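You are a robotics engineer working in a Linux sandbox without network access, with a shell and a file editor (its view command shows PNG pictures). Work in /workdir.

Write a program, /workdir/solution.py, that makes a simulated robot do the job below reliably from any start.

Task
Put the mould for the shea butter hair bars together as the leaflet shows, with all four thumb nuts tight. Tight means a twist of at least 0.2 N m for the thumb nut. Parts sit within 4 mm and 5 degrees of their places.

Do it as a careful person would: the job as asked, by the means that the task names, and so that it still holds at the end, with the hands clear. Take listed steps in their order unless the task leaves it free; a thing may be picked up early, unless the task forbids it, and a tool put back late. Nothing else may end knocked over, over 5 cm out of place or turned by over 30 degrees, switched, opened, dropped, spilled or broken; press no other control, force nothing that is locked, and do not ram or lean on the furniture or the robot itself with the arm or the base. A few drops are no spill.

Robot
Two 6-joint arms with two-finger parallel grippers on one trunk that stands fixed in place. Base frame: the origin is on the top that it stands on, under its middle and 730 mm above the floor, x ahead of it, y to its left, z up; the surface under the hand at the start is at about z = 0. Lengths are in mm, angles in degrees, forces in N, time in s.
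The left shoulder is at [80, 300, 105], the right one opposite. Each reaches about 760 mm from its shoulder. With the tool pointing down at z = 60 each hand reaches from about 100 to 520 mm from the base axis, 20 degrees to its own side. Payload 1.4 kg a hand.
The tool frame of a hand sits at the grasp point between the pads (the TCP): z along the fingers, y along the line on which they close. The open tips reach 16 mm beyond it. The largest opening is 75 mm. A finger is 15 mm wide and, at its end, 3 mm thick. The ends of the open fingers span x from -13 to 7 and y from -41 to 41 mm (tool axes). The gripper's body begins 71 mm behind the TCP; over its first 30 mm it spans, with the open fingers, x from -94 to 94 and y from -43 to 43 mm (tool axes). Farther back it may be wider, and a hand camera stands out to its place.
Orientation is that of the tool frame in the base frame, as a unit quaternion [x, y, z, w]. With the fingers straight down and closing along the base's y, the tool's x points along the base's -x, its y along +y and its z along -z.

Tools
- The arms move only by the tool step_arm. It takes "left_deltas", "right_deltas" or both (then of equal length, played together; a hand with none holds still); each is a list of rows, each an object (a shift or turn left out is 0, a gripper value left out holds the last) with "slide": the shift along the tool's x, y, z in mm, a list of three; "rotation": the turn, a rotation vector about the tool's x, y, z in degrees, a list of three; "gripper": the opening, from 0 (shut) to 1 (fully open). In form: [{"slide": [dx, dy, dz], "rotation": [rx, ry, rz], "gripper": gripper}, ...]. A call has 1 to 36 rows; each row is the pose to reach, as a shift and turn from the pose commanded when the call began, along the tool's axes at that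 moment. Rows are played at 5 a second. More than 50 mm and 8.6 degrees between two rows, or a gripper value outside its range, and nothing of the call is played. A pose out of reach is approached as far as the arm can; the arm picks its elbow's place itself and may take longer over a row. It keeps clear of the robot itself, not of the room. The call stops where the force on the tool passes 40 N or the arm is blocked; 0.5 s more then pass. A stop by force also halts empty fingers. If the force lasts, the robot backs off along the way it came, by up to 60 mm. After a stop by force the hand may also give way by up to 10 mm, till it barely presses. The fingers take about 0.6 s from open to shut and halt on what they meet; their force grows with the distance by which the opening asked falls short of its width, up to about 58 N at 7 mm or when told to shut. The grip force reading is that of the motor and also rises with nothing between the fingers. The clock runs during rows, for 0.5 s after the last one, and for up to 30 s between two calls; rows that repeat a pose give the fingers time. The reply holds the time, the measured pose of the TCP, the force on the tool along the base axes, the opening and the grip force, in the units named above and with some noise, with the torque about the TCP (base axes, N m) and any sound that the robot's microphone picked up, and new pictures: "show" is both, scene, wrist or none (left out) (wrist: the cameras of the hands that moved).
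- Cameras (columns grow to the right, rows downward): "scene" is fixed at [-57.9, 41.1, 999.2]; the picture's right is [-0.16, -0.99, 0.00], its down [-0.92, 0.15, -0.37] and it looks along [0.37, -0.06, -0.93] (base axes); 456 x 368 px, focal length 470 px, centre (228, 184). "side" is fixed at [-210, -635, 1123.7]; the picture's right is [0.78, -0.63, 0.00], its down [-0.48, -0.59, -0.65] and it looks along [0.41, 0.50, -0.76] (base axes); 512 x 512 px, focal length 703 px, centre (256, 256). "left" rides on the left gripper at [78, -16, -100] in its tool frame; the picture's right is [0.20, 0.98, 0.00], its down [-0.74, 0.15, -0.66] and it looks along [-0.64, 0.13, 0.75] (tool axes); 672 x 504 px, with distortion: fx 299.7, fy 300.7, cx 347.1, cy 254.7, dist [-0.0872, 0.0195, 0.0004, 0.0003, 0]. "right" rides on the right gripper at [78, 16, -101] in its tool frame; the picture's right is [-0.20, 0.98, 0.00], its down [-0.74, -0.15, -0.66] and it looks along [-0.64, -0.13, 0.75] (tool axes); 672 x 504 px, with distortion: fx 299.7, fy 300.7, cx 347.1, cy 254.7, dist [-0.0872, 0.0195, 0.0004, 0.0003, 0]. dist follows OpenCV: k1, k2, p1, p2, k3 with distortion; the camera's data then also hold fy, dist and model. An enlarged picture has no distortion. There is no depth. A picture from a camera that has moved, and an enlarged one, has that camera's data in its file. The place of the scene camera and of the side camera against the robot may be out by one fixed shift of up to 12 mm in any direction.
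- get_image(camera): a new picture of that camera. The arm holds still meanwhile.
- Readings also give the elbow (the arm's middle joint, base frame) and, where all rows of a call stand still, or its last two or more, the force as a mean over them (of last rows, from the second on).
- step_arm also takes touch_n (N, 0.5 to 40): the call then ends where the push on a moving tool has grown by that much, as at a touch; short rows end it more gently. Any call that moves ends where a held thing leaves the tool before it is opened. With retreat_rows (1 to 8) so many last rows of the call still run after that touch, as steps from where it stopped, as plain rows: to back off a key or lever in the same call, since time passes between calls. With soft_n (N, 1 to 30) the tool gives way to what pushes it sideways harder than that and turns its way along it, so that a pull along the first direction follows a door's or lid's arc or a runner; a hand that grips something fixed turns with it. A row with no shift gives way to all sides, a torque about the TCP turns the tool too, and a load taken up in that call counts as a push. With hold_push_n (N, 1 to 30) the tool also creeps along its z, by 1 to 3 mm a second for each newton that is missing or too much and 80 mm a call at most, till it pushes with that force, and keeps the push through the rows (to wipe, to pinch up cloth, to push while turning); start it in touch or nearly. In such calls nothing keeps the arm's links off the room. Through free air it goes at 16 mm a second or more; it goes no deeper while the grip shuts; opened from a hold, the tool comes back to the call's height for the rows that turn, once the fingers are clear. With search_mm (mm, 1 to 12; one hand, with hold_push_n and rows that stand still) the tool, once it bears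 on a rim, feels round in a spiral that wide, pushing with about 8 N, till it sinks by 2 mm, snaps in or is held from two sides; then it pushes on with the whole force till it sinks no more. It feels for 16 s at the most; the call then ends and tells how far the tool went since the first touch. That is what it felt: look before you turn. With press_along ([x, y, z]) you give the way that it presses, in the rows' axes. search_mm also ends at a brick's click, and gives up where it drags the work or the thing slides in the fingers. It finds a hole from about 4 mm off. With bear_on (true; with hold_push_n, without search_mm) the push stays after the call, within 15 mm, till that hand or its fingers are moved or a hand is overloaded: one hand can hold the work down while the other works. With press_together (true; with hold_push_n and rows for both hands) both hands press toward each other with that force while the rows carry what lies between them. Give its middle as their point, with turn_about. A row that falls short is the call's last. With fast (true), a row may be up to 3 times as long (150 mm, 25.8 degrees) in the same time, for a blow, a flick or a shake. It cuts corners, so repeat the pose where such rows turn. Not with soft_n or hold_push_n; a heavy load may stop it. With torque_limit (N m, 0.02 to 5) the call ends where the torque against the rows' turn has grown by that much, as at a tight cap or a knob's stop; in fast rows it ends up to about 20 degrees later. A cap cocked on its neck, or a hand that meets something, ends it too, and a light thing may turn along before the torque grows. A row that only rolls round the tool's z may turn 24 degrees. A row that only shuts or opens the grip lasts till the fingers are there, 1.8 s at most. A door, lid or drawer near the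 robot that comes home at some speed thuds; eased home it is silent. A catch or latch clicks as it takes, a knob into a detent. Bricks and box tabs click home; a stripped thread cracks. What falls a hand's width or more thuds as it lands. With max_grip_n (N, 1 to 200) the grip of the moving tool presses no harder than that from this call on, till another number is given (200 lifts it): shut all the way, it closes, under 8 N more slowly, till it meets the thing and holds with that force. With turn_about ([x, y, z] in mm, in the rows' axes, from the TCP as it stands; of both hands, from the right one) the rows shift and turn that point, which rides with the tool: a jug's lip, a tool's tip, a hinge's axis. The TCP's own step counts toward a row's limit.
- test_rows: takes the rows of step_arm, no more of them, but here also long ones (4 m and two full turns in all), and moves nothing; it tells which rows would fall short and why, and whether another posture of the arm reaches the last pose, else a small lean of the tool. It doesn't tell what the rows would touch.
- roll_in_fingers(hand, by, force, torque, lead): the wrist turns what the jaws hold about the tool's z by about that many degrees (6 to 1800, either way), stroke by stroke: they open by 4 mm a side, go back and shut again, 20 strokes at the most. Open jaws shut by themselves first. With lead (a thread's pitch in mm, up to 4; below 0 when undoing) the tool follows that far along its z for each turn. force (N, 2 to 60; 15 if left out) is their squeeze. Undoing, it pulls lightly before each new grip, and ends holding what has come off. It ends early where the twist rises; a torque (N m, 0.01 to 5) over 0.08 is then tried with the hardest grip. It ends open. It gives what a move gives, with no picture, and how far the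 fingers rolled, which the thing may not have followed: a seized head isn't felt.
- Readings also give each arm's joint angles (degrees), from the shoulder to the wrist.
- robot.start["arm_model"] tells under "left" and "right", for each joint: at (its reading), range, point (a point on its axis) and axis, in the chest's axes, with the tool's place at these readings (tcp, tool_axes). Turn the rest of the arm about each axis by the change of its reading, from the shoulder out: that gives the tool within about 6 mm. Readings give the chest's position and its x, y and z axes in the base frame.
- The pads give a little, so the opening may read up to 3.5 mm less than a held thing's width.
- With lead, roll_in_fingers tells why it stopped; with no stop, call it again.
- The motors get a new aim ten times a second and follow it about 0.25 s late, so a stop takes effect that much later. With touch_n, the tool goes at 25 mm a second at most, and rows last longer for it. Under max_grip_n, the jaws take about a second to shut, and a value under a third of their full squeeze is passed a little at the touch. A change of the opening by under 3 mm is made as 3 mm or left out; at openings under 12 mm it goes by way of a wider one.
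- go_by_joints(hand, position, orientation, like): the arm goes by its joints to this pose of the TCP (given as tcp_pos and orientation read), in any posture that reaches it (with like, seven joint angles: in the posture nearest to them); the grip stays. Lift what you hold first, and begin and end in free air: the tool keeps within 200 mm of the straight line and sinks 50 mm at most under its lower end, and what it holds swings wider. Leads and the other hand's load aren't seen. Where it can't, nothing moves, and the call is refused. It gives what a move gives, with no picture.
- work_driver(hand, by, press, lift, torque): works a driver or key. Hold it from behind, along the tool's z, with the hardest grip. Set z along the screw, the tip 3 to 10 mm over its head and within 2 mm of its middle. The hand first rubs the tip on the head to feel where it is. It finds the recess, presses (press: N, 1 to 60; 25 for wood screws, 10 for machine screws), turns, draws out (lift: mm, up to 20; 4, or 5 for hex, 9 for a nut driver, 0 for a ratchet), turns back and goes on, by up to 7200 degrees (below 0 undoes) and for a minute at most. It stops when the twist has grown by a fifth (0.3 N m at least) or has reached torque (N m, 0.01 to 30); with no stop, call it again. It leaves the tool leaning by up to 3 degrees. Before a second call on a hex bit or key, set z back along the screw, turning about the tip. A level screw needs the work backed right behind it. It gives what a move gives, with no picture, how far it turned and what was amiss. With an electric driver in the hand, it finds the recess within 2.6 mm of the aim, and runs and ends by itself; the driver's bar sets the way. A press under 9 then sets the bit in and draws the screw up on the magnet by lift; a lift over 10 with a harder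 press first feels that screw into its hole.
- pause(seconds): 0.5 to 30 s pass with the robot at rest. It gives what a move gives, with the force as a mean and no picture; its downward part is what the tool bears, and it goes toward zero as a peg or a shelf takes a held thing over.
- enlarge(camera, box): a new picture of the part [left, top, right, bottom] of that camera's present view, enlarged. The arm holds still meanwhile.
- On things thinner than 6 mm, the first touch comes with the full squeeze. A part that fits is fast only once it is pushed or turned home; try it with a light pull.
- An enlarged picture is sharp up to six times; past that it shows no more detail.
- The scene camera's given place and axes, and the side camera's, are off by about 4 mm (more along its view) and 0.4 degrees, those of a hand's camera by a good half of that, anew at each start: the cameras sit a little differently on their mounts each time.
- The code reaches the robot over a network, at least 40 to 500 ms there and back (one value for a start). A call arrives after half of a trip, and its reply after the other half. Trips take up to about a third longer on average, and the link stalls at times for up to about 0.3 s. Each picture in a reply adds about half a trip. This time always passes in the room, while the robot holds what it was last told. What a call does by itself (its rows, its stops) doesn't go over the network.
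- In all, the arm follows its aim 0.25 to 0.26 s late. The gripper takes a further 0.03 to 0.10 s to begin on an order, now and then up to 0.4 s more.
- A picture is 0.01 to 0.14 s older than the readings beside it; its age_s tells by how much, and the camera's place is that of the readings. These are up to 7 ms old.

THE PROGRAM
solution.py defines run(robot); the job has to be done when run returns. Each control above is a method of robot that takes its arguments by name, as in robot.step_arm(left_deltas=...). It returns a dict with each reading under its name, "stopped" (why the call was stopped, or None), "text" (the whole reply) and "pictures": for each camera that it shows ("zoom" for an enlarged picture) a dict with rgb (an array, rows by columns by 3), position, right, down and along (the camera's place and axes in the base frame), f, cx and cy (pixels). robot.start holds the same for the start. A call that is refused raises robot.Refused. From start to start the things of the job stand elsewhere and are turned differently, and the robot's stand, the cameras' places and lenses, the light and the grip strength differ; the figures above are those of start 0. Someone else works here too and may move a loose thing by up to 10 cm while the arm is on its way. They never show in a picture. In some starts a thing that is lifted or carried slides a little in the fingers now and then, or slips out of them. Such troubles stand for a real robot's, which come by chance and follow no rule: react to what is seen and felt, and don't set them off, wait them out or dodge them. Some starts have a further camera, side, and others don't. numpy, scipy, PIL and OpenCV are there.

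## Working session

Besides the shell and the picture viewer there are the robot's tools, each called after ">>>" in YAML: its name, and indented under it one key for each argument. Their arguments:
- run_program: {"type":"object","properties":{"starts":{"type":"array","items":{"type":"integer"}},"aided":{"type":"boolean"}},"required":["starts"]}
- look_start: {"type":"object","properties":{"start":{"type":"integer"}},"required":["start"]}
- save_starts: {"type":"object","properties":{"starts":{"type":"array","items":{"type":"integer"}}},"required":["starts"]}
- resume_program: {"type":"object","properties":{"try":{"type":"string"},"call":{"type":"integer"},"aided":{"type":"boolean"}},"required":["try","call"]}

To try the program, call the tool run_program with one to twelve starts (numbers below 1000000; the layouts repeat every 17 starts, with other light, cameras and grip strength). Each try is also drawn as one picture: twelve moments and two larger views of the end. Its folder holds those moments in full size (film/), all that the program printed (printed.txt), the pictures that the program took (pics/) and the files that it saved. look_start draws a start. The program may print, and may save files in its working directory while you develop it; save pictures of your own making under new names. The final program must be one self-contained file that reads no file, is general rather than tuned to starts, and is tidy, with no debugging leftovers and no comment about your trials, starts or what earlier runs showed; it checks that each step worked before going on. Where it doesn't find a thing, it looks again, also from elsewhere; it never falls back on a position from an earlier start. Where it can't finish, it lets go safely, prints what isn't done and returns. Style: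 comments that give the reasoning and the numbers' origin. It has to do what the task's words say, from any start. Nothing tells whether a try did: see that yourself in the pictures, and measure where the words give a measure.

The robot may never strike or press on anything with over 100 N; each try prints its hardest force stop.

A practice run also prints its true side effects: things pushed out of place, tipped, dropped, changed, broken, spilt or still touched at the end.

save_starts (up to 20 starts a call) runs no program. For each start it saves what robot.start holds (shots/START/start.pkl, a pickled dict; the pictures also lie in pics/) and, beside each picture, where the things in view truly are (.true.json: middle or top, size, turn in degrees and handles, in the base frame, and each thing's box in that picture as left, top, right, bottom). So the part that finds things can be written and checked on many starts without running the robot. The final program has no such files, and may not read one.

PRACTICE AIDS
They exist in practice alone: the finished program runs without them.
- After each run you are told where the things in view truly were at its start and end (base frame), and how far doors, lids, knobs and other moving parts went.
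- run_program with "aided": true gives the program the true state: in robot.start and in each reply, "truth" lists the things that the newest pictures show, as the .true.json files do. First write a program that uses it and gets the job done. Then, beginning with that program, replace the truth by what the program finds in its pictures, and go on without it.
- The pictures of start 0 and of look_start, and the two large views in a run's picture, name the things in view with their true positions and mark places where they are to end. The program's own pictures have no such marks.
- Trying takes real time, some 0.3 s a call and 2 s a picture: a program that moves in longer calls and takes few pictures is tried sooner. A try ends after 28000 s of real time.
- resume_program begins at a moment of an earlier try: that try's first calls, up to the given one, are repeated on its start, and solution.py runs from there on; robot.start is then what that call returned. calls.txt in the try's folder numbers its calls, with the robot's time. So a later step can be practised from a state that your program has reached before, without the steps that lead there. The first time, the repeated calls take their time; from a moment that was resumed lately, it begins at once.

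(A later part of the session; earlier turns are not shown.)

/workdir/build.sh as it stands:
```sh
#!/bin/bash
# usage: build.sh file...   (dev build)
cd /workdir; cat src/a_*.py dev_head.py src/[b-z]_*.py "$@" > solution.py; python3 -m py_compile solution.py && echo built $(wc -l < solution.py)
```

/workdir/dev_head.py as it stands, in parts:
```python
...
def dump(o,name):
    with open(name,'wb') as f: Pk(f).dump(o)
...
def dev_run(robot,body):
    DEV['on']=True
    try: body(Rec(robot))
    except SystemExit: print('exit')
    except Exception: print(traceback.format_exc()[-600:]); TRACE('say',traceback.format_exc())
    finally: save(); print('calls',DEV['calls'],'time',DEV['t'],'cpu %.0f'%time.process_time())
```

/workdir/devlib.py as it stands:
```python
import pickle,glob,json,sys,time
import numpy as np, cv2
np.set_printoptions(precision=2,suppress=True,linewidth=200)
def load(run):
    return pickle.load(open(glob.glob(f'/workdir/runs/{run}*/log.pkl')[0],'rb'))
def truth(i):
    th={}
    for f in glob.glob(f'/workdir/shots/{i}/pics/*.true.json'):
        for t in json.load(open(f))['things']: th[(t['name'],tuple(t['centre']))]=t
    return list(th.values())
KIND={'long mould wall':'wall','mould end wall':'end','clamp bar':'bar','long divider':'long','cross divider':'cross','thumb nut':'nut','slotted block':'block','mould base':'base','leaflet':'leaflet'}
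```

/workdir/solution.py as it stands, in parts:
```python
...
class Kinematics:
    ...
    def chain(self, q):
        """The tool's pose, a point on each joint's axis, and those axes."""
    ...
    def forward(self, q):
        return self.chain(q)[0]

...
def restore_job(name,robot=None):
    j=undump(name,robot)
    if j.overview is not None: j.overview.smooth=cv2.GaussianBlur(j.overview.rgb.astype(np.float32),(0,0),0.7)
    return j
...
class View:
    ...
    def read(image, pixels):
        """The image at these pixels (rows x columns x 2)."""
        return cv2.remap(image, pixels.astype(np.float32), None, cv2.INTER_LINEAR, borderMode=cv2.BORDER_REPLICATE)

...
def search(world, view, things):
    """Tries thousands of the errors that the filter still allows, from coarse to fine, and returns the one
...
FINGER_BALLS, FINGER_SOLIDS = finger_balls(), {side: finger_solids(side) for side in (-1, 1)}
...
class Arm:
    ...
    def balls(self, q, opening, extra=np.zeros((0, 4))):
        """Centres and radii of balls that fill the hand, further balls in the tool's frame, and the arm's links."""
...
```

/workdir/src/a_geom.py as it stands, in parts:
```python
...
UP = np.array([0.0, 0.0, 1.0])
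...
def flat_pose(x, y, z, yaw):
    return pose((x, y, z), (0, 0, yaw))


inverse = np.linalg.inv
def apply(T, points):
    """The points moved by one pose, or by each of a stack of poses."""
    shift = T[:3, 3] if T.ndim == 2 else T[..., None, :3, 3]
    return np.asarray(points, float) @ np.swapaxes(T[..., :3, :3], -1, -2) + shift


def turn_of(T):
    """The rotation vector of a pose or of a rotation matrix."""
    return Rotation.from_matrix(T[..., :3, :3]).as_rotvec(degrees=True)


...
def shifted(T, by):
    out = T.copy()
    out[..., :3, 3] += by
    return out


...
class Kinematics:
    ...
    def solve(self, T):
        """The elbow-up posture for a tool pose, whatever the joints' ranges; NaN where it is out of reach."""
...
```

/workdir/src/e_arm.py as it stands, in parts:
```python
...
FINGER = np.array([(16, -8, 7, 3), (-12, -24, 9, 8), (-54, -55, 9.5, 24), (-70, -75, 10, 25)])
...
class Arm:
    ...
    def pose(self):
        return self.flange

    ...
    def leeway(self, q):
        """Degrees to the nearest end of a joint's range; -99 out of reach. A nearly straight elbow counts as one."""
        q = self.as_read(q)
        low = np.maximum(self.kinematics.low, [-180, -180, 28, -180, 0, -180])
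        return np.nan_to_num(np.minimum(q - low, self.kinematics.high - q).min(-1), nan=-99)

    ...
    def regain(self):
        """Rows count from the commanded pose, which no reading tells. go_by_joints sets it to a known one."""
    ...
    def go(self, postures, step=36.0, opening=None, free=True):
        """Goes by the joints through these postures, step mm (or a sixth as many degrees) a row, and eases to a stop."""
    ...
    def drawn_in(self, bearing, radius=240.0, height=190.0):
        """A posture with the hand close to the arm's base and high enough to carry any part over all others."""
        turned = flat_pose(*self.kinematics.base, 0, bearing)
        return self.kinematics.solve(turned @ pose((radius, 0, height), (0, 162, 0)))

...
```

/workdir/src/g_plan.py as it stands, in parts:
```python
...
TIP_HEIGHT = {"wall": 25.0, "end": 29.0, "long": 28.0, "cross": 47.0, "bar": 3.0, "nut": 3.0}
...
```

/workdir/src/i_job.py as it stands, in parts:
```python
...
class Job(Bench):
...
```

>>> run_program:
  starts: [0]

```text
start 0: the program ran to its end; ended at 83 s after 262 calls; force stops 0; side effects: none; picture: runs/009_start0/film.png
truly, at the start (base frame, mm): long mould wall middle [338.0, 268.0, 23.0], turned 92.0 degrees; mould end wall middle [361.0, -300.0, 28.0], turned -114.0 degrees; clamp bar middle [133.0, -36.0, 7.0], turned 103.0 degrees; long mould wall middle [398.0, 288.0, 23.0], turned 88.0 degrees; mould end wall middle [394.0, -314.0, 28.0], turned -114.0 degrees; clamp bar middle [192.0, 126.0, 7.0], turned -89.0 degrees; long divider middle [427.0, -329.0, 27.0], turned -114.0 degrees; cross divider middle [262.0, -256.0, 35.0], turned -114.0 degrees; cross divider middle [295.0, -271.0, 35.0], turned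 -114.0 degrees; cross divider middle [328.0, -285.0, 35.0], turned -114.0 degrees; thumb nut middle [92.0, 75.0, 8.0], turned -82.0 degrees; thumb nut middle [225.0, 357.0, 8.0], turned 3.0 degrees; thumb nut middle [450.0, 322.0, 8.0], turned -56.0 degrees; thumb nut middle [244.0, 305.0, 8.0], turned 145.0 degrees; slotted block middle [345.0, -293.0, 8.0], turned -24.0 degrees; small hair roller middle [385.0, -531.0, 31.0], turned -180.0 degrees
truly, at the end (base frame, mm): long mould wall middle [338.0, 268.0, 23.0], turned 92.0 degrees; mould end wall middle [361.0, -300.0, 28.0], turned -114.0 degrees; clamp bar middle [133.0, -36.0, 7.0], turned 103.0 degrees; long mould wall middle [398.0, 288.0, 23.0], turned 88.0 degrees; mould end wall middle [394.0, -314.0, 28.0], turned -114.0 degrees; clamp bar middle [192.0, 126.0, 7.0], turned -89.0 degrees; long divider middle [427.0, -329.0, 27.0], turned -114.0 degrees; cross divider middle [262.0, -256.0, 35.0], turned -114.0 degrees; cross divider middle [295.0, -271.0, 35.0], turned -114.0 degrees; cross divider middle [328.0, -285.0, 35.0], turned -114.0 degrees; thumb nut middle [92.0, 75.0, 8.0], turned -82.0 degrees; thumb nut middle [225.0, 357.0, 8.0], turned 3.0 degrees; thumb nut middle [450.0, 322.0, 8.0], turned -56.0 degrees; thumb nut middle [244.0, 305.0, 8.0], turned 145.0 degrees; slotted block middle [345.0, -293.0, 8.0], turned -24.0 degrees; small hair roller middle [385.0, -531.0, 31.0], turned -180.0 degrees
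calls 2 time 4.3 cpu 2
```

```bash
cd /workdir && cat > t13.py <<'EOF'
from devlib import *
exec(open('solution.py').read())
import collections,re
out=pickle.load(open('runs/009_start0/self.pkl','rb'))
for k,v in collections.Counter(re.sub(r'[\d.]+','N',t)[:300] for q,t in out).most_common(6): print(v,k)
j=restore_job(sorted(glob.glob(f'runs/008_start0/ck*.pkl'))[0]); a=j.arms[0]; K=a.kinematics
rows=[]
for q,t in out:
    c,r=a.balls(q,75); d=np.linalg.norm(np.c_[c[:-13,:2]-K.base,np.maximum(c[:-13,2]-110,0)],axis=1)-r[:-13]
    rows.append((d.min(),np.argmin(d),c[np.argmin(d),2],'short' in t and 'no row' not in t.lower()))
rows.sort()
print(' '.join('%d:%d:%d%s'%(d,b,z,'X' if x else '') for d,b,z,x in rows))
EOF
python3 t13.py
```

```text
58 left hand would fall short: row N, N (row N: the arm would meet the robot's body; short by N mm and N degrees; no clear posture reaches the last pose from here)
52 every row is in reach
28 left hand would fall short: row N (row N: the arm would meet the robot's body; short by N mm and N degrees; no clear posture reaches the last pose from here; it does with the tool turned by [-N, N, N] degrees about the base axes)
24 left hand would fall short: row N (row N: the arm would meet the robot's body; short by N mm and N degrees; no clear posture reaches the last pose from here)
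24 left hand would fall short: row N (row N: the arm would meet the robot's body; short by N mm and N degrees; no clear posture reaches the last pose from here; it does with the tool turned by [-N, N, -N] degrees about the base axes)
17 left hand would fall short: row N (row N: the arm would meet the robot's body; short by N mm and N degrees; no clear posture reaches the last pose from here; it does with the tool turned by [N, N, N] degrees about the base axes)
15:83:118X 16:72:128X 16:76:134X 16:80:116X 16:76:139X 16:67:112X 17:83:127X 17:83:140X 17:87:151X 17:86:132X 17:84:140X 17:70:119X 18:79:122X 19:85:141X 19:35:118X 19:80:137X 20:72:140X 20:75:95X 21:34:126X 21:86:143X 22:86:134X 22:80:125X 22:85:121X 23:87:154X 23:69:122X 23:80:104X 23:76:95X 24:66:113X 24:35:127X 24:83:119X 24:64:121X 24:67:119X 24:68:127X 24:75:147X 25:86:142X 25:27:116X 25:83:116X 25:80:138X 26:71:124X 26:30:116X 26:85:132X 26:86:157X 26:87:153 26:72:124X 27:35:125X 27:83:110X 27:80:145X 28:83:138X 28:75:60X 28:80:114X 28:35:130X 29:76:140X 29:65:122X 29:80:135X 29:86:148X 29:86:140X 30:70:122X 30:83:128X 30:27:104X 31:68:123X 31:34:120X 31:83:150X 31:86:161X 32:86:162X 32:80:129X 32:87:145X 32:83:126X 32:80:116X 33:86:164X 33:34:127X 33:87:148X 33:80:126X 34:87:143X 34:86:159X 34:80:151X 34:31:108X 34:79:131X 34:63:125X 34:76:142X 34:71:118X 35:29:116X 35:72:152X 35:28:120X 35:83:153X 35:35:123X 35:72:165X 35:83:118X 35:3:49X 36:66:122X 36:33:128X 36:79:145X 36:39:69X 36:29:116X 36:87:122 37:86:145X 37:80:122X 37:80:129X 37:83:137X 38:83:147X 38:80:142X 38:71:140X 38:80:137X 38:87:149X 39:63:63X 39:86:174X 39:59:64X 40:23:111X 40:39:59X 40:83:99X 40:31:98X 40:3:45X 40:63:120X 40:83:111X 41:87:119 41:87:144X 41:79:125X 41:86:160X 41:75:124X 41:80:129X 42:80:128X 42:80:143X 42:86:170X 42:79:132X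 42:80:128X 42:80:151X 42:79:147X 42:3:11 43:19:113X 43:80:140X 43:83:111X 43:31:61X 43:80:161X 44:3:58X 44:3:16 44:86:123X 44:67:122X 44:87:171 44:31:76X 45:72:147X 45:80:112 45:83:153X 45:83:156X 45:80:139X 46:80:112X 46:72:139X 46:63:123X 46:86:122X 46:67:119X 46:80:138X 46:79:144X 46:87:163X 47:86:146X 47:63:121X 47:87:172X 47:87:169X 47:87:143 47:86:163X 47:86:178X 47:87:155 48:87:169 48:66:118X 48:87:100 49:86:145 49:72:157X 49:80:165X 49:80:156X 49:79:124X 50:83:110X 50:83:164X 51:87:143X 51:79:154X 51:76:133 51:87:182 51:83:113X 51:83:149X 52:86:174X 52:87:179X 52:86:143X 52:67:139 52:87:169X 52:80:122 52:39:64X 53:83:132X 53:67:138X 53:86:172X 54:67:136X 54:79:140 54:32:133X 54:75:155X 54:83:119X 55:86:174X 55:39:94X 55:69:135X 55:67:127X 55:83:119X 55:86:122X 56:83:161X 56:83:161X 56:72:167X 57:87:190 57:67:119X 57:86:160 57:29:122X 57:31:120X 57:83:140X 58:63:112X 58:80:123X 58:86:173X 58:80:167X 59:72:160X 59:27:117X 59:39:92X 59:3:34 60:86:159X 60:86:182X 60:23:120X 60:86:190X 60:79:160 61:83:153 61:79:152 61:28:143 61:3:13 61:63:132 62:39:56X 62:3:79X 62:80:130 62:87:178 62:86:132 63:86:182X 63:86:158X 63:80:151 63:72:135X 64:87:127 64:27:134 64:67:133 64:83:124 65:83:148X 65:3:49X 65:86:201X 65:79:127X 66:87:165 66:87:148 66:80:161 66:31:116 66:76:165 67:19:96 67:39:35 67:80:153 67:86:150 67:30:142 67:87:157 67:87:170 67:3:62X 68:79:125 68:3:9 68:39:56X 68:27:115 69:83:165 69:63:121 69:83:122
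```

```bash
cd /workdir && cat > t13.py <<'EOF'
from devlib import *
exec(open('solution.py').read())
import collections,re
from scipy.optimize import minimize
out=pickle.load(open('runs/009_start0/self.pkl','rb'))
j=restore_job(sorted(glob.glob(f'runs/008_start0/ck*.pkl'))[0]); a=j.arms[0]; K=a.kinematics; a.tool.local=np.eye(4)
print(K.chain(np.array([0,0,90,0,90,0.]))[1])
D=[(q,'no clear posture' in t) for q,t in out if 'no clear posture' in t or 'every row' in t]; print(len(D),sum(x for _,x in D))
Q=np.array([q for q,_ in D]); X=np.array([x for _,x in D])
for op in (30,75):
  C,R=a.balls(Q,op); C=C[:,:-13]; R=R[:-13]
  b=np.radians(Q[:,0]*K.signs[0]); z=((C[...,0]-60)+1j*(C[...,1]-300))*np.exp(-1j*b)[:,None]; L=np.stack([z.real,z.imag,C[...,2]],-1)
  def err(d):
    o=np.argsort(d); x=X[o]; e=np.cumsum(~x)+(x.sum()-np.cumsum(x)); k=np.argmin(e); return e[k],d[o][k]
  res=[]
  for cx in (0,10,20,30):
    for top in (60,80,105,130,160):
      for hy in (0,15,30):
        for ex in (0,):
          d=(np.linalg.norm(np.stack([L[...,0]-cx,np.maximum(abs(L[...,1])-hy,0),np.maximum(L[...,2]-top,0)],-1),axis=-1)-R).min(1); res.append((*err(d),cx,top,hy))
  print(op,sorted(res)[:5])
  Cw=C-(60,300,0); res=[]
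  for cx in (0,10,20,30):
    for h in (0,20,40):
      for top in (60,80,105,130,160,200):
        d=(np.linalg.norm(np.maximum(np.stack([abs(Cw[...,0]-cx)-h,abs(Cw[...,1])-h,Cw[...,2]-top],-1),0),axis=-1)-R).min(1); res.append((*err(d),cx,h,top))
  print(op,'fixed',sorted(res)[:5])
print([t for q,t in out if 'tool turned' in t][:3])
for q,x in sorted(D,key=lambda d:d[0][2])[::5]: T=K.forward(q); print(x,q.round(),np.linalg.norm(T[:2,3]-K.base).round(),T[2,3].round())
EOF
python3 t13.py
```

```text
[[ 60.  300.   64.1]
 [ 80.  299.9 105. ]
 [ 79.9 300.  369. ]
 [325.  300.  429. ]
 [399.  300.  468.5]
 [434.3 300.  429.1]]
260 208
30 [(np.int64(40), np.float64(84.61245940012374), 0, 80, 0), (np.int64(42), np.float64(54.563787396968095), 20, 105, 0), (np.int64(42), np.float64(74.83203791150089), 10, 80, 0), (np.int64(42), np.float64(80.0083893546252), 0, 80, 30), (np.int64(42), np.float64(81.2161339939938), 0, 80, 15)]
30 fixed [(np.int64(40), np.float64(84.61245940012374), 0, 0, 80), (np.int64(43), np.float64(48.190826084214564), 10, 0, 200), (np.int64(43), np.float64(54.94902165640677), 0, 0, 200), (np.int64(44), np.float64(46.0333847163254), 0, 0, 160), (np.int64(44), np.float64(50.40651536655645), 10, 0, 130)]
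75 [(np.int64(29), np.float64(55.21000243138768), 10, 105, 0), (np.int64(32), np.float64(62.56710047174643), 0, 105, 0), (np.int64(33), np.float64(46.38114828771971), 20, 105, 0), (np.int64(35), np.float64(52.333386260300585), 10, 105, 15), (np.int64(37), np.float64(26.50519927740615), 30, 130, 15)]
75 fixed [(np.int64(32), np.float64(62.56710047174643), 0, 0, 105), (np.int64(33), np.float64(54.66777534136859), 10, 0, 105), (np.int64(38), np.float64(50.84325094597512), 10, 0, 130), (np.int64(38), np.float64(73.38418478636852), 0, 0, 80), (np.int64(39), np.float64(55.20128019357447), 0, 0, 130)]
["left hand would fall short: row 8 (row 8: the arm would meet the robot's body; short by 22.0 mm and 14.0 degrees; no clear posture reaches the last pose from here; it does with the tool turned by [-11.0, 9.0, 4.0] degrees about the base axes)", "left hand would fall short: row 7, 8 (row 7: the arm would meet the robot's body; short by 21.0 mm and 12.0 degrees; no clear posture reaches the last pose from here; it does with the tool turned by [0.0, 25.0, 16.0] degrees about the base axes)", "left hand would fall short: row 8 (row 8: the arm would meet the robot's body; short by 12.0 mm and 5.0 degrees; no clear posture reaches the last pose from here; it does with the tool turned by [8.0, 10.0, -7.0] degrees about the base axes)"]
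True [ 46. -17. 130.  84. 100. -30.] 100.0 105.0
True [-18. -25. 133.  80.  86.  25.] 92.0 93.0
True [-34. -38. 134.  83.  91.  33.] 77.0 105.0
True [  7. -11. 135.  76.  96. -17.] 91.0 68.0
True [ 65. -40. 136.  80.  79. -67.] 103.0 98.0
False [ 11. -43. 136.  71.  97.  23.] 114.0 101.0
True [ 33. -20. 136.  78.  96. -20.] 83.0 77.0
True [ 43. -44. 137.  78.  74. -59.] 102.0 96.0
True [ 88. -28. 138.  76.  94. -37.] 99.0 78.0
False [ 26.  -6. 138.  71.  83.  17.] 90.0 46.0
True [ 17. -20. 139.  80. 105. -37.] 94.0 84.0
True [ 54.  -5. 139.  70.  90.   0.] 76.0 39.0
False [ 16. -33. 139.  73.  88. -84.] 131.0 73.0
True [ 43. -16. 139.  78. 101. -26.] 82.0 70.0
True [-20. -55. 140.  79.  78. -37.] 75.0 96.0
True [ 84. -37. 140.  76.  96. -97.] 136.0 84.0
True [ -16.  -36.  140.   78.   77. -100.] 115.0 71.0
True [ 12. -29. 140.  82.  66.  60.] 125.0 103.0
True [-16. -21. 141.  81.  78.  29.] 75.0 78.0
True [-20. -44. 141.  66.  81. -27.] 119.0 82.0
True [ -61.  -44.  142.   85.   79. -100.] 86.0 77.0
True [ 11. -33. 142.  81.  98. -41.] 76.0 78.0
True [-15. -42. 142.  81. 105.  97.] 94.0 70.0
True [-95. -22. 143.  75.  81.  28.] 77.0 61.0
True [-19. -12. 143.  63.  91.  -6.] 91.0 25.0
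True [-25. -13. 143.  75.  73.  32.] 90.0 62.0
True [-29. -47. 143.  73.  87. -15.] 80.0 74.0
True [103. -29. 143.  77. 121. -69.] 148.0 102.0
False [ 64. -20. 144.  66. 118. 110.] 148.0 27.0
True [ 12. -18. 144.  64.  99. -43.] 115.0 36.0
False [-59. -27. 144.  70.  69.  71.] 144.0 72.0
True [ 10. -26. 145.  70. 101. -53.] 110.0 53.0
True [ -1. -15. 145.  64.  76.  47.] 120.0 36.0
True [-55. -49. 145.  58.  75. -28.] 145.0 80.0
True [  8. -15. 145.  71. 108. -39.] 102.0 52.0
True [-105.  -26.  145.   80.   70.   44.] 95.0 76.0
True [-16. -38. 146.  82.  78.  52.] 83.0 74.0
True [-96.  -8. 146.  69.  71.  32.] 96.0 41.0
True [122. -32. 146.  82. 104. -40.] 76.0 73.0
True [-38. -36. 146.  76.  78.  61.] 99.0 64.0
True [ 98. -21. 147.  67. 110. -54.] 123.0 50.0
True [ -11.  -42.  147.   80.   63. -102.] 90.0 53.0
True [  8. -34. 148.  65.  88. -55.] 107.0 38.0
True [ 98. -44. 148.  78. 105. -85.] 117.0 72.0
True [  6. -25. 148.  65. 102. -56.] 114.0 37.0
True [-62. -37. 149.  68.  89.  86.] 119.0 41.0
True [-42. -33. 149.  68.  87.  36.] 78.0 37.0
True [ 74. -56. 150.  70. 119.  59.] 105.0 61.0
True [ -3. -29. 151.  65.  82.  50.] 97.0 29.0
True [ 40. -39. 151.  61.  97.  47.] 101.0 27.0
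True [ -3. -39. 152.  70. 104. 102.] 100.0 24.0
True [ 35. -22. 154.  68. 117. -51.] 116.0 45.0
```

```bash
cd /workdir && cat > t13.py <<'EOF'
from devlib import *
exec(open('solution.py').read())
from scipy.optimize import differential_evolution
out=pickle.load(open('runs/009_start0/self.pkl','rb'))
j=restore_job(sorted(glob.glob(f'runs/008_start0/ck*.pkl'))[0]); a=j.arms[0]; K=a.kinematics; a.tool.local=np.eye(4)
D=[(q,'no clear posture' in t) for q,t in out if 'no clear posture' in t or 'every row' in t]
Q=np.array([q for q,_ in D]); X=np.array([x for _,x in D]); T,P,_=K.chain(Q)
def seg(C,A,B):
    d=B-A; t=np.clip(((C-A[:,None])*d[:,None]).sum(-1)/(d*d).sum(-1)[:,None],0,1); return np.linalg.norm(C-A[:,None]-t[...,None]*d[:,None],axis=-1)
C,R=a.balls(Q,30); C=C[:,:-13]; R=R[:-13]
up=seg(C,P[:,1],P[:,2])-R; ba=seg(C,P[:,0]*(1,1,0),P[:,0])-R
G=[slice(0,72),slice(72,84),slice(84,88),slice(88,89)]
F=np.array([d[:,g].min(1) for d in(up,ba) for g in G]).T
def loss(m):
    s=(F-m).min(1); return np.log1p(np.exp(np.where(X,s,-s)/2)).sum()
r=differential_evolution(loss,[(0,100)]*8,seed=0,tol=1e-3); s=(F-r.x).min(1)
print(r.x,r.fun,((s<0)!=X).sum(),np.bincount((F-r.x).argmin(1)),np.sort(s[(s<0)!=X]))
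d=np.minimum(up,ba).min(1); o=np.argsort(d); print(' '.join('%d%s'%(d[i],'X'*X[i]) for i in o[120:]))
EOF
python3 t13.py
```

```text
[57.6 45.6 28.1 74.2 56.5 20.4 35.6 39.2] 120.23958353263185 38 [ 64 140  55   1] [-22.7 -18.4 -18.  -11.1 -10.4 -10.2  -7.1  -6.6  -6.6  -5.9  -5.4  -4.7  -4.6  -4.1  -2.1  -1.9  -1.3  -0.8  -0.4   0.    0.4   0.5   0.6   1.8   2.    2.1   2.3   2.4   2.6   2.7   4.2   4.6   4.7
   4.7   5.6   5.9   6.2   8.7]Traceback (most recent call last):
  File "/workdir/t13.py", line 18, in <module>
    d=np.minimum(up,ba).min(1); o=np.argsort(d); print(' '.join('%d%s'%(d[i],'X'*X[i]) for i in o[120:]))
                                                       ~~~~~~~~^^^^^^^^^^^^^^^^^^^^^^^^^^^^^^^^^^^^^^^^^
  File "/workdir/t13.py", line 18, in <genexpr>
    d=np.minimum(up,ba).min(1); o=np.argsort(d); print(' '.join('%d%s'%(d[i],'X'*X[i]) for i in o[120:]))
                                                                             ~~~^~~~~
TypeError: can't multiply sequence by non-int of type 'numpy.bool'
```

```bash
cd /workdir && cat > r_exp5.py <<'EOF'
def run(robot):
    def body(robot):
        j=Job(robot); a=j.arms[0]; a.regain(); a.go([a.drawn_in(0)]); K=a.kinematics; rng=np.random.default_rng(1); out=[]
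        T0=K.forward(a.aim); n=0
        while n<300:
            b=rng.uniform(-80,80); z=rng.uniform(20,110); Rm=pose(turn=(0,0,rng.uniform(-180,180)))@pose(turn=(0,180+rng.uniform(-40,40)*(n%3>0),0))
            rs=np.arange(200,65,-5.); T=np.array([flat_pose(60,300,0,b)@pose((r,0,z))@Rm for r in rs])
            q=K.solve(T); ok=a.leeway(q)>3; m=len(ok) if ok.all() else np.argmin(ok)
            if m<16: continue
            n+=1; q=q[:m]; g=[0.25,0.55][n%2]
            qs=np.vstack([np.linspace(a.aim,q[0],7)[1:-1],q]); steps=inverse(T0)@K.forward(qs)
            try: t=robot.robot.test_rows(left_deltas=[{'slide':s[:3,3].tolist(),'rotation':turn_of(s).tolist(),'gripper':g} for s in steps])['text']
            except robot.Refused as e: t='REF '+str(e)
            out.append((qs,g,t))
        pickle.dump(out,open('self.pkl','wb'))
    dev_run(robot,body)
EOF
./build.sh r_exp5.py
```

```text
built 1792
```

>>> run_program:
  starts: [0]

```text
start 0: the program ran to its end; ended at 96 s after 302 calls; force stops 0; side effects: none; picture: runs/010_start0/film.png
truly, at the start (base frame, mm): long mould wall middle [338.0, 268.0, 23.0], turned 92.0 degrees; mould end wall middle [361.0, -300.0, 28.0], turned -114.0 degrees; clamp bar middle [133.0, -36.0, 7.0], turned 103.0 degrees; long mould wall middle [398.0, 288.0, 23.0], turned 88.0 degrees; mould end wall middle [394.0, -314.0, 28.0], turned -114.0 degrees; clamp bar middle [192.0, 126.0, 7.0], turned -89.0 degrees; long divider middle [427.0, -329.0, 27.0], turned -114.0 degrees; cross divider middle [262.0, -256.0, 35.0], turned -114.0 degrees; cross divider middle [295.0, -271.0, 35.0], turned -114.0 degrees; cross divider middle [328.0, -285.0, 35.0], turned -114.0 degrees; thumb nut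 middle [92.0, 75.0, 8.0], turned -82.0 degrees; thumb nut middle [225.0, 357.0, 8.0], turned 3.0 degrees; thumb nut middle [450.0, 322.0, 8.0], turned -56.0 degrees; thumb nut middle [244.0, 305.0, 8.0], turned 145.0 degrees; slotted block middle [345.0, -293.0, 8.0], turned -24.0 degrees; small hair roller middle [385.0, -531.0, 31.0], turned -180.0 degrees
truly, at the end (base frame, mm): long mould wall middle [338.0, 268.0, 23.0], turned 92.0 degrees; mould end wall middle [361.0, -300.0, 28.0], turned -114.0 degrees; clamp bar middle [133.0, -36.0, 7.0], turned 103.0 degrees; long mould wall middle [398.0, 288.0, 23.0], turned 88.0 degrees; mould end wall middle [394.0, -314.0, 28.0], turned -114.0 degrees; clamp bar middle [192.0, 126.0, 7.0], turned -89.0 degrees; long divider middle [427.0, -329.0, 27.0], turned -114.0 degrees; cross divider middle [262.0, -256.0, 35.0], turned -114.0 degrees; cross divider middle [295.0, -271.0, 35.0], turned -114.0 degrees; cross divider middle [328.0, -285.0, 35.0], turned -114.0 degrees; thumb nut middle [92.0, 75.0, 8.0], turned -82.0 degrees; thumb nut middle [225.0, 357.0, 8.0], turned 3.0 degrees; thumb nut middle [450.0, 322.0, 8.0], turned -56.0 degrees; thumb nut middle [244.0, 305.0, 8.0], turned 145.0 degrees; slotted block middle [345.0, -293.0, 8.0], turned -24.0 degrees; small hair roller middle [385.0, -531.0, 31.0], turned -180.0 degrees
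calls 2 time 4.3 cpu 3
```

```bash
cd /workdir && cat > t13.py <<'EOF'
from devlib import *
exec(open('solution.py').read())
import re
out=pickle.load(open('runs/010_start0/self.pkl','rb'))
j=restore_job(sorted(glob.glob(f'runs/008_start0/ck*.pkl'))[0]); a=j.arms[0]; K=a.kinematics; a.tool.local=np.eye(4)
B=[]
for qs,g,t in out:
    m=re.search(r'\(row (\d+): the arm would meet',t)
    if m and int(m.group(1))>6: k=int(m.group(1))-1; B.append(((qs[k]+qs[k-1])/2,g))
print(len(B),len(out)); pickle.dump(B,open('v/bound.pkl','wb'))
Q=np.array([q for q,_ in B]); T,P,_=K.chain(Q); r=np.linalg.norm(T[:,:2,3]-K.base,axis=1)
L=inverse(T); S=np.einsum('nij,nj->ni',L,np.c_[P[:,1],np.ones(len(Q))])[:,:3]
for i in np.argsort(np.abs(Q[:,5])):
    if abs(T[i,2,2])>.999: print(Q[i].round(),B[i][1],'r',r[i].round(),'z',T[i,2,3].round(),'shoulder in tool',S[i].round())
EOF
python3 t13.py
```

```text
285 300
[-55. -22. 135.  66.  90.   3.] 0.25 r 127.0 z 66.0 shoulder in tool [107.   8. -39.]
[-24. -10. 137.  53.  90.  -5.] 0.55 r 163.0 z 24.0 shoulder in tool [141. -17. -81.]
[-10. -34. 136.  77.  90.   7.] 0.25 r 82.0 z 90.0 shoulder in tool [ 61.  13. -15.]
[-41. -13. 134.  59.  90.  -8.] 0.25 r 158.0 z 46.0 shoulder in tool [135. -24. -59.]
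[-10. -28. 140.  68.  90.  11.] 0.55 r 102.0 z 62.0 shoulder in tool [ 79.  24. -43.]
[ 43. -25. 141.  64.  90.  11.] 0.55 r 112.0 z 52.0 shoulder in tool [ 89.  26. -53.]
[ 28. -37. 142.  75.  90.  13.] 0.55 r 72.0 z 70.0 shoulder in tool [ 48.  21. -36.]
[-49. -37. 140.  77.  90.  13.] 0.55 r 72.0 z 78.0 shoulder in tool [ 48.  22. -27.]
[-44. -16. 134.  62.  90. -14.] 0.25 r 148.0 z 56.0 shoulder in tool [121. -41. -49.]
[ -1. -23. 145.  58.  90.  15.] 0.55 r 112.0 z 28.0 shoulder in tool [ 86.  34. -77.]
[-10. -24. 134.  70.  90. -17.] 0.25 r 123.0 z 78.0 shoulder in tool [ 93. -43. -27.]
[ 45. -12. 138.  55.  90. -18.] 0.55 r 158.0 z 30.0 shoulder in tool [126. -55. -75.]
[ 19. -34. 140.  75.  90.  19.] 0.55 r 82.0 z 76.0 shoulder in tool [ 53.  33. -29.]
[ 57. -12. 139.  53.  90. -20.] 0.25 r 158.0 z 23.0 shoulder in tool [124. -60. -82.]
[ 35. -32. 133.  78.  90. -20.] 0.55 r 93.0 z 99.0 shoulder in tool [ 62. -38.  -6.]
[-10. -35. 139.  76.  90.  20.] 0.55 r 82.0 z 80.0 shoulder in tool [ 52.  35. -25.]
[-11. -12. 139.  53.  90. -21.] 0.55 r 158.0 z 23.0 shoulder in tool [123. -62. -82.]
[-37. -29. 147.  62.  90.  22.] 0.25 r 97.0 z 34.0 shoulder in tool [ 65.  43. -71.]
[ 62. -20. 136.  64.  90. -22.] 0.55 r 138.0 z 60.0 shoulder in tool [102. -59. -45.]
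[ 73. -35. 132.  81.  89. -22.] 0.25 r 88.0 z 107.0 shoulder in tool [ 56. -39.   0.]
[ 69. -28. 140.  68.  90.  23.] 0.25 r 107.0 z 63.0 shoulder in tool [ 73.  49. -42.]
[ 71. -33. 134.  79.  90. -23.] 0.25 r 88.0 z 98.0 shoulder in tool [ 54. -41.  -7.]
[-22. -20. 136.  64.  90. -23.] 0.25 r 138.0 z 60.0 shoulder in tool [101. -61. -45.]
[-17. -33. 143.  70.  90.  24.] 0.25 r 87.0 z 59.0 shoulder in tool [ 53.  42. -46.]
[-53. -31. 136.  74.  90. -24.] 0.55 r 103.0 z 86.0 shoulder in tool [ 67. -48. -20.]
[-18. -32. 150.  62.  90.  25.] 0.55 r 87.0 z 26.0 shoulder in tool [ 51.  45. -79.]
[-52. -34. 135.  79.  90.  25.] 0.55 r 87.0 z 96.0 shoulder in tool [51. 45. -9.]
[-51. -33. 138.  74.  90.  26.] 0.25 r 92.0 z 79.0 shoulder in tool [ 55.  48. -26.]
[ 75. -20. 137.  63.  90. -26.] 0.55 r 138.0 z 53.0 shoulder in tool [ 95. -69. -52.]
[ 51. -33. 134.  78.  90.  26.] 0.25 r 92.0 z 97.0 shoulder in tool [54. 49. -8.]
[-11. -19. 139.  60.  90. -28.] 0.55 r 138.0 z 43.0 shoulder in tool [ 93. -72. -62.]
[-33. -33. 136.  77.  90.  28.] 0.55 r 92.0 z 90.0 shoulder in tool [ 52.  51. -15.]
[ 30. -32. 135.  78.  90.  28.] 0.55 r 92.0 z 94.0 shoulder in tool [ 51.  52. -10.]
[ 76. -32. 138.  73.  90. -30.] 0.55 r 98.0 z 77.0 shoulder in tool [ 54. -57. -28.]
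[ 59. -25. 138.  67.  90. -31.] 0.25 r 123.0 z 63.0 shoulder in tool [ 75. -70. -42.]
[-11. -25. 140.  65.  90. -31.] 0.55 r 118.0 z 54.0 shoulder in tool [ 70. -69. -50.]
[ 26. -32. 140.  70.  89. -32.] 0.55 r 103.0 z 67.0 shoulder in tool [ 55. -61. -39.]
[-53. -24. 146.  59.  90. -33.] 0.55 r 118.0 z 29.0 shoulder in tool [ 67. -72. -76.]
[ 35. -26. 147.  59.  90. -34.] 0.55 r 113.0 z 28.0 shoulder in tool [ 61. -71. -77.]
[-31. -32. 131.  81.  90.  36.] 0.55 r 97.0 z 110.0 shoulder in tool [45. 64.  5.]
[-26. -28. 146.  62.  90. -36.] 0.25 r 108.0 z 35.0 shoulder in tool [ 53. -71. -70.]
[-82. -30. 133.  79.  89.  36.] 0.55 r 102.0 z 98.0 shoulder in tool [46. 70. -5.]
[-10. -31. 135.  77.  90.  37.] 0.55 r 102.0 z 92.0 shoulder in tool [ 48.  68. -13.]
[-37. -31. 134.  77.  90.  37.] 0.25 r 102.0 z 94.0 shoulder in tool [ 48.  68. -11.]
[ 67. -18. 142.  56.  90. -40.] 0.25 r 143.0 z 29.0 shoulder in tool [ 74. -99. -76.]
[ -4. -28. 144.  64.  90.  40.] 0.55 r 112.0 z 45.0 shoulder in tool [ 50.  79. -60.]
[ 78. -31. 136.  75.  90. -41.] 0.55 r 108.0 z 86.0 shoulder in tool [ 43. -77. -19.]
[ 57. -23. 144.  60.  90. -42.] 0.55 r 128.0 z 35.0 shoulder in tool [ 58. -91. -70.]
[ 25. -27. 143.  64.  90. -42.] 0.25 r 118.0 z 45.0 shoulder in tool [ 50. -85. -60.]
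[ 21. -31. 137.  74.  90. -42.] 0.25 r 108.0 z 82.0 shoulder in tool [ 42. -78. -23.]
[ 41. -32. 131.  81.  90. -42.] 0.55 r 103.0 z 108.0 shoulder in tool [ 38. -74.   3.]
[-33. -27. 142.  65.  90. -43.] 0.25 r 118.0 z 50.0 shoulder in tool [ 48. -86. -55.]
[ 35. -32. 134.  79.  90. -43.] 0.25 r 103.0 z 99.0 shoulder in tool [ 37. -75.  -6.]
[-22. -29. 142.  68.  90.  43.] 0.25 r 112.0 z 58.0 shoulder in tool [ 44.  82. -47.]
[-96. -31. 132.  80.  90.  44.] 0.55 r 107.0 z 106.0 shoulder in tool [39. 79.  1.]
[ 46. -28. 144.  63.  89. -45.] 0.55 r 118.0 z 44.0 shoulder in tool [ 45. -87. -62.]
[-11. -29. 140.  69.  90.  49.] 0.55 r 117.0 z 62.0 shoulder in tool [ 36.  92. -43.]
[-34. -32. 133.  80.  90.  50.] 0.25 r 107.0 z 103.0 shoulder in tool [27. 84. -2.]
[ 72. -31. 135.  76.  90. -50.] 0.25 r 113.0 z 88.0 shoulder in tool [ 30. -89. -17.]
[-11. -25. 148.  57.  90.  51.] 0.25 r 122.0 z 20.0 shoulder in tool [ 35.  97. -85.]
[ 23. -33. 134.  79.  90.  53.] 0.25 r 107.0 z 99.0 shoulder in tool [21. 86. -6.]
[-14. -33. 131.  81.  90.  53.] 0.55 r 107.0 z 109.0 shoulder in tool [21. 86.  4.]
[ 46. -26. 145.  61.  90.  54.] 0.55 r 127.0 z 35.0 shoulder in tool [ 31. 104. -70.]
[-21. -27. 142.  66.  90. -56.] 0.55 r 128.0 z 53.0 shoulder in tool [  26. -105.  -52.]
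[-90. -34. 134.  80.  90.  57.] 0.55 r 107.0 z 101.0 shoulder in tool [13. 88. -4.]
[ 63. -34. 134.  80.  90. -59.] 0.25 r 108.0 z 101.0 shoulder in tool [ 10. -89.  -4.]
[ 90. -18. 141.  57.  90. -59.] 0.25 r 158.0 z 33.0 shoulder in tool [  35. -134.  -72.]
[ 55. -33. 136.  77.  90.  60.] 0.25 r 112.0 z 90.0 shoulder in tool [ 10.  93. -15.]
[ 66. -33. 136.  77.  90. -60.] 0.55 r 113.0 z 90.0 shoulder in tool [ 10. -93. -15.]
[-58. -24. 140.  64.  90. -60.] 0.25 r 143.0 z 53.0 shoulder in tool [  25. -121.  -52.]
[-31. -28. 144.  64.  90. -61.] 0.25 r 128.0 z 44.0 shoulder in tool [  17. -107.  -61.]
[-89. -18. 142.  56.  90.  61.] 0.55 r 157.0 z 30.0 shoulder in tool [ 31. 135. -75.]
[ 76. -32. 137.  75.  90. -61.] 0.55 r 118.0 z 85.0 shoulder in tool [ 10. -98. -20.]
[-34. -33. 135.  79.  90.  61.] 0.55 r 112.0 z 96.0 shoulder in tool [ 7. 94. -9.]
[-32. -31. 141.  69.  90. -63.] 0.55 r 123.0 z 62.0 shoulder in tool [   9. -103.  -43.]
[ 68. -33. 138.  74.  90. -65.] 0.55 r 118.0 z 78.0 shoulder in tool [  3. -99. -27.]
[ 19. -35. 132.  83.  90. -66.] 0.25 r 108.0 z 110.0 shoulder in tool [ -4. -89.   5.]
[-21. -28. 146.  62.  90.  66.] 0.55 r 127.0 z 35.0 shoulder in tool [  4. 109. -70.]
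[ 64. -23. 136.  67.  90.  66.] 0.25 r 152.0 z 66.0 shoulder in tool [ 15. 132. -39.]
[-23. -36. 133.  83.  90. -69.] 0.55 r 108.0 z 107.0 shoulder in tool [-10. -89.   2.]
[ 25. -36. 133.  83.  90.  70.] 0.25 r 107.0 z 109.0 shoulder in tool [-12.  88.   4.]
[-63. -23. 142.  61.  90. -72.] 0.25 r 153.0 z 42.0 shoulder in tool [   0. -133.  -63.]
[-16. -37. 134.  83.  90. -74.] 0.25 r 108.0 z 106.0 shoulder in tool [-19. -87.   1.]
[-33. -31. 145.  66.  90. -75.] 0.25 r 128.0 z 46.0 shoulder in tool [ -15. -108.  -59.]
[ 44. -30. 148.  62.  90. -75.] 0.25 r 128.0 z 31.0 shoulder in tool [ -16. -108.  -74.]
[ 70. -32. 143.  69.  90. -77.] 0.55 r 128.0 z 55.0 shoulder in tool [ -19. -107.  -50.]
[-45. -30. 146.  65.  90.  78.] 0.25 r 132.0 z 42.0 shoulder in tool [-20. 112. -63.]
[ 78. -36. 136.  79.  90. -79.] 0.25 r 118.0 z 92.0 shoulder in tool [-25. -96. -13.]
[  4. -36. 136.  80.  90. -80.] 0.25 r 118.0 z 95.0 shoulder in tool [-26. -96. -10.]
[-50. -36. 138.  78.  88. -80.] 0.55 r 118.0 z 85.0 shoulder in tool [-20. -97. -19.]
[-56. -35. 141.  74.  90.  83.] 0.25 r 122.0 z 72.0 shoulder in tool [-32.  99. -33.]
[ 47. -35. 139.  76.  91. -83.] 0.25 r 123.0 z 80.0 shoulder in tool [-33. -99. -25.]
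[-56. -35. 140.  75.  90. -83.] 0.55 r 123.0 z 75.0 shoulder in tool [-32. -99. -30.]
[-34. -32. 145.  66.  90. -83.] 0.55 r 133.0 z 45.0 shoulder in tool [ -31. -110.  -60.]
[-56. -34. 142.  72.  90.  83.] 0.55 r 127.0 z 64.0 shoulder in tool [-32. 104. -41.]
[-39. -32. 145.  67.  89. -87.] 0.55 r 133.0 z 48.0 shoulder in tool [ -37. -108.  -56.]
[ 77. -32. 143.  69.  90. -88.] 0.25 r 138.0 z 56.0 shoulder in tool [ -40. -112.  -49.]
[-76. -24. 145.  59.  90.  89.] 0.25 r 157.0 z 32.0 shoulder in tool [-41. 132. -73.]
[ 28. -35. 141.  74.  90.  89.] 0.25 r 127.0 z 70.0 shoulder in tool [-43. 100. -35.]
[ 47. -31. 146.  65.  90. -89.] 0.55 r 138.0 z 41.0 shoulder in tool [ -43. -111.  -64.]
[ 43. -25. 148.  57.  90.  90.] 0.25 r 152.0 z 20.0 shoulder in tool [-44. 126. -85.]
[-76. -35. 140.  75.  90.  90.] 0.55 r 127.0 z 75.0 shoulder in tool [-44. 100. -30.]
[ 49. -32. 144.  68.  90. -93.] 0.55 r 138.0 z 51.0 shoulder in tool [ -49. -108.  -54.]
[ 38. -35. 140.  75.  90.  96.] 0.55 r 132.0 z 74.0 shoulder in tool [-54. 100. -31.]
[ 47. -36. 137.  79.  90. -96.] 0.25 r 128.0 z 91.0 shoulder in tool [-54. -95. -14.]
[-17. -31. 147.  64.  90.  98.] 0.25 r 142.0 z 36.0 shoulder in tool [-59. 109. -69.]
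[ 41. -32. 147.  65.  90. -99.] 0.25 r 143.0 z 39.0 shoulder in tool [ -61. -107.  -66.]
[ -4. -33. 144.  68.  90. 100.] 0.55 r 142.0 z 53.0 shoulder in tool [-63. 106. -52.]
[ 12. -33. 143.  70.  90. 100.] 0.55 r 142.0 z 58.0 shoulder in tool [-63. 106. -47.]
[  13.  -31.  144.   66.   89. -102.] 0.25 r 148.0 z 47.0 shoulder in tool [ -65. -112.  -56.]
[-69. -27. 148.  59.  90. 102.] 0.25 r 157.0 z 25.0 shoulder in tool [-70. 120. -80.]
[-21. -34. 140.  74.  90. 103.] 0.55 r 142.0 z 73.0 shoulder in tool [-67. 104. -32.]
[  76.  -39.  135.   84.   91. -103.] 0.25 r 123.0 z 106.0 shoulder in tool [-65. -82.  -0.]
[  -9.  -35.  138.   77.   90. -103.] 0.25 r 138.0 z 82.0 shoulder in tool [-67. -98. -23.]
```

```bash
cd /workdir && cat > t14.py <<'EOF'
from devlib import *
exec(open('solution.py').read())
from scipy.optimize import differential_evolution,least_squares
j=restore_job(sorted(glob.glob(f'runs/008_start0/ck*.pkl'))[0]); a=j.arms[0]; K=a.kinematics
B=pickle.load(open('v/bound.pkl','rb')); Q=np.array([q for q,_ in B]); W=np.array([g*75 for _,g in B]); T,P,_=K.chain(Q); L=inverse(T)
def tl(p): return np.einsum('nij,nj->ni',L,np.c_[p,np.ones(len(Q))])[:,:3]
S,E,F,M=tl(P[:,1]),tl(P[:,2]),tl(P[:,0]*(1,1,0)),tl(P[:,0])
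def seg(C,A,B):
    d=B-A; t=np.clip(((C-A[:,None])*d[:,None]).sum(-1)/(d*d).sum(-1)[:,None],0,1); return np.linalg.norm(C-A[:,None]-t[...,None]*d[:,None],axis=-1)
FB=np.array([np.vstack([FINGER_BALLS+(0,w/2,0,0),(FINGER_BALLS+(0,w/2,0,0))*(1,-1,1,1)]) for w in W])
fing=(np.minimum(seg(FB[...,:3],S,S+1e-3),seg(FB[...,:3],F,M))-FB[...,3]).min(1)
def res(p,parts=False):
    cam=np.broadcast_to(np.array([[p[0],p[1],p[2]]]),(len(Q),1,3))
    o=np.ones(len(Q)); racks=np.stack([np.c_[p[4]*o,p[5]-p[12]*W/2,p[6]*o],np.c_[p[7]*o,-(p[5]-p[12]*W/2),p[6]*o]],1)
    body=np.broadcast_to(np.array([[x,s*p[10],-85] for x in(-60,-28) for s in(-1,1)]),(len(Q),4,3))
    def d(C): return np.minimum(np.minimum(seg(C,S,S+1e-3),seg(C,F,M)-p[13]),seg(C,S,E)+p[14]).min(1)
    r=np.array([d(cam)-p[3],d(racks)-p[8],fing-p[9],d(body)-p[11]])
    return r if parts else r.min(0)
b=[(60,100),(-30,0),(-130,-80),(40,90),(-90,10),(50,130),(-100,-50),(-90,10),(30,80),(30,70),(10,60),(30,90),(0,1.2),(-15,15),(0,40)]
r=differential_evolution(lambda p:np.log1p((res(p)/3)**2).sum(),b,seed=1,maxiter=250,tol=1e-3,polish=True)
print(r.x.round(1)); e=res(r.x); print(np.percentile(e,[1,5,25,50,75,95,99]),np.bincount(res(r.x,True).argmin(0)))
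EOF
time python3 t14.py
```

```text
[  78.6  -20.3 -130.    66.5   -3.6   51.   -50.1   -5.2   67.8   59.8   24.4   90.     0.9    7.4    0. ]
[-19.8 -13.5  -3.4   0.1   2.3  19.   31.4] [67 49 94 75]
real	1m3.384s
user	1m4.101s
sys	0m0.116s
```

```bash
cd /workdir && cat >> t14.py <<'EOF'
EOF
python3 - <<'EOF'
s=open('/workdir/t14.py').read()
s=s[:s.index('def res(')]+'''
FW=np.einsum('nij,nkj->nki',T[:,:3,:3],FB[...,:3])+T[:,None,:3,3]-(60,300,0); FR=FB[...,3]
keep=np.r_[0:4,8:12,16:20,24:36]; keep=np.r_[keep,keep+36]; FW,FR,FB=FW[:,keep],FR[:,keep],FB[:,keep]
def box(C,h): return np.linalg.norm(np.maximum(np.abs(C)-h,0),axis=-1)
dS=(seg(FB[...,:3],S,S+1e-3)-FR).min(1); dC=(seg(FB[...,:3],F,M)-FR).min(1)
def res(p,parts=False):
    cam=np.broadcast_to(np.array([[p[0],p[1],p[2]]]),(len(Q),1,3))
    body=np.broadcast_to(np.array([[x,s*p[4],p[5]] for x in(p[6],p[7]) for s in(-1,1)]),(len(Q),4,3))
    def d(C): return np.minimum(seg(C,S,S+1e-3),seg(C,S,E)+p[8]).min(1)
    r=np.array([d(cam)-p[3],d(body)-p[9],dS-p[10],dC-p[11],(box(FW,p[12:15])-FR).min(1)-15])
    return r if parts else r.min(0)
b=[(60,100),(-30,0),(-140,-80),(40,90),(10,70),(-120,-60),(-90,-40),(-40,10),(0,40),(40,100),(30,70),(30,70),(20,70),(70,140),(5,70)]
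r=differential_evolution(lambda p:np.log1p((res(p)/3)**2).sum(),b,seed=1,maxiter=300,popsize=10,tol=1e-3,polish=True)
print(r.x.round(1)); e=res(r.x); print(np.percentile(e,[1,5,25,50,75,95,99]),np.bincount(res(r.x,True).argmin(0)))
for i in np.argsort(-e)[:10]: print(Q[i].round(),W[i],(T[i,:3,3]-(60,300,0)).round(),T[i,:3,2].round(2),res(r.x,True)[:,i].round())
'''
open('/workdir/t14.py','w').write(s)
EOF
time python3 t14.py
```

```text
[  78.5  -18.1 -106.8   67.9   30.5  -60.   -73.2  -12.    13.7   80.8   54.1   51.6   46.   118.7   33.7]
[-17.5 -13.   -3.   -0.1   2.8   7.5  10.1] [ 54 157  26   0  48]
[ 48. -21. 152.  52. 110. -84.] 41.25 [164. -36.  22.] [ 0.2  0.2 -0.9] [101.  28.  38.  50.  29.]
[ 59. -25. 138.  67.  90. -31.] 18.75 [ 81. -92.  63.] [ 0. -0. -1.] [13. 17. 27. 55. 12.]
[ 43.  -3. 133.  61.  91.  -5.] 41.25 [109. -92.  29.] [-0.1  0.1 -1. ] [10. 65. 71. 80. 24.]
[ 64. -23. 136.  67.  90.  66.] 18.75 [  29. -150.   66.] [-0.  0. -1.] [109.  27.  48.  79.  10.]
[-22. -20. 136.  64.  90. -23.] 18.75 [120.  67.  60.] [ 0.  0. -1.] [10. 37. 45. 72. 53.]
[ -4. -18. 128.  84.  84.  23.] 18.75 [ 93. -29. 108.] [-0.2 -0.1 -1. ] [47. 21.  9. 36. 54.]
[-30. -31. 132.  81.  87.  51.] 18.75 [107.  13. 107.] [-0.  -0.1 -1. ] [93.  9. 18. 46. 60.]
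[-83. -26. 136.  68.  94.  57.] 18.75 [ 43. 136.  74.] [-0.1  0.1 -1. ] [87. 22. 39. 72.  9.]
[-11. -25. 140.  65.  90. -31.] 41.25 [108.  45.  54.] [-0.  0. -1.] [ 9. 10. 15. 42. 33.]
[-70.   1. 134.  77.  75.  23.] 18.75 [84. 58. 64.] [ 0.1 -0.6 -0.8] [48.  9. 19. 34. 15.]
real	0m28.154s
user	0m28.082s
sys	0m0.149s
```

```bash
cd /workdir && python3 - <<'EOF'
from devlib import *
for i in range(17):
    out=[]
    for t in truth(i):
        if t['name'] in KIND and t['name'] not in('leaflet','slotted block'):
            r=[np.hypot(t['centre'][0]-60,t['centre'][1]-s) for s in(300,-300)]
            if min(r)<170 or min(r)>480: out.append('%s%s y%d r%d'%(KIND[t['name']],t['centre'][:2],t['yaw'],min(r)))
    print(i,out)
EOF
cat > r_exp5.py <<'EOF'
def run(robot):
    def body(robot):
        j=Job(robot); out=[]
        for a in j.arms: a.regain(); a.go([a.drawn_in(0)])
        for kind,ai,T in [('nut',0,flat_pose(67,424,0,0)),('nut',0,flat_pose(131,184,0,0)),('nut',0,flat_pose(123,216,0,0)),('nut',0,flat_pose(124,200,0,0)),('cross',1,flat_pose(153,-329,5,-82)),('cross',1,flat_pose(152,-368,5,-85))]:
            a=j.arms[ai]; K=a.kinematics; T0=K.forward(a.aim)
            for yaw in (range(0,360,30) if kind=='nut' else (0,180)):
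              for lean in ((-40,-20,0,20,40) if kind=='nut' else range(-50,51,10)):
                G=flat_pose(0,0,0,yaw)@pose(turn=(0,180-lean,0)); tips=apply(G,[(x,0,16) for x in FINGER[0,1:3]]); G=shifted(G,(-tips[:,0].mean(),0,TIP_HEIGHT[kind]-tips[:,2].min()))
                q=K.solve(np.array([shifted(T@G,h*UP) for h in (30,15,0)]))
                if not (a.leeway(q)>0).all(): continue
                qs=np.vstack([np.linspace(a.aim,q[0],7)[1:-1],q]); steps=inverse(T0)@K.forward(qs)
                t=robot.robot.test_rows(**{a.name+'_deltas':[{'slide':s[:3,3].tolist(),'rotation':turn_of(s).tolist(),'gripper':0.48 if kind=='nut' else 0.2} for s in steps]})['text']
                out.append((kind,T[:2,3],yaw,lean,q,t))
        pickle.dump(out,open('self.pkl','wb'))
    dev_run(robot,body)
EOF
./build.sh r_exp5.py
```

```text
0 []
1 ['wall[503.0, 545.0] y175 r506', 'nut[176.0, 237.0] y81 r132']
2 ['wall[446.0, 715.0] y81 r566', 'nut[185.0, 391.0] y-126 r154', 'nut[374.0, 693.0] y116 r503', 'nut[296.0, 812.0] y-65 r563']
3 ['bar[121.0, -146.0] y167 r165', 'cross[152.0, -368.0] y-85 r114', 'cross[188.0, -365.0] y-85 r143']
4 ['bar[539.0, 485.0] y79 r513', 'nut[67.0, 424.0] y-21 r124', 'nut[131.0, 184.0] y-83 r136']
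5 ['bar[156.0, 408.0] y-15 r144', 'cross[208.0, -324.0] y-66 r149', 'nut[123.0, 216.0] y-127 r105']
6 ['cross[153.0, -329.0] y-82 r97', 'cross[189.0, -324.0] y-82 r131', 'cross[224.0, -319.0] y-82 r165', 'nut[124.0, 200.0] y157 r118']
7 ['bar[190.0, 277.0] y-106 r132', 'nut[502.0, 112.0] y90 r480']
8 []
9 ['wall[157.0, 422.0] y-103 r155']
10 ['bar[159.0, 374.0] y108 r123', 'cross[161.0, -269.0] y-83 r105', 'cross[196.0, -265.0] y-83 r140']
11 ['cross[199.0, -250.0] y-103 r147', 'nut[130.0, 240.0] y151 r92']
12 ['bar[162.0, 391.0] y20 r136', 'nut[561.0, 425.0] y175 r516', 'nut[90.0, 175.0] y73 r128']
13 ['bar[113.0, 459.0] y159 r167', 'nut[194.0, 383.0] y146 r157']
14 ['bar[208.0, 278.0] y60 r149', 'nut[-18.0, 172.0] y94 r149']
15 ['cross[211.0, -245.0] y-92 r160', 'nut[138.0, 212.0] y123 r117']
16 ['bar[163.0, 246.0] y-113 r116', 'nut[132.0, 400.0] y-141 r123']
built 1792
```

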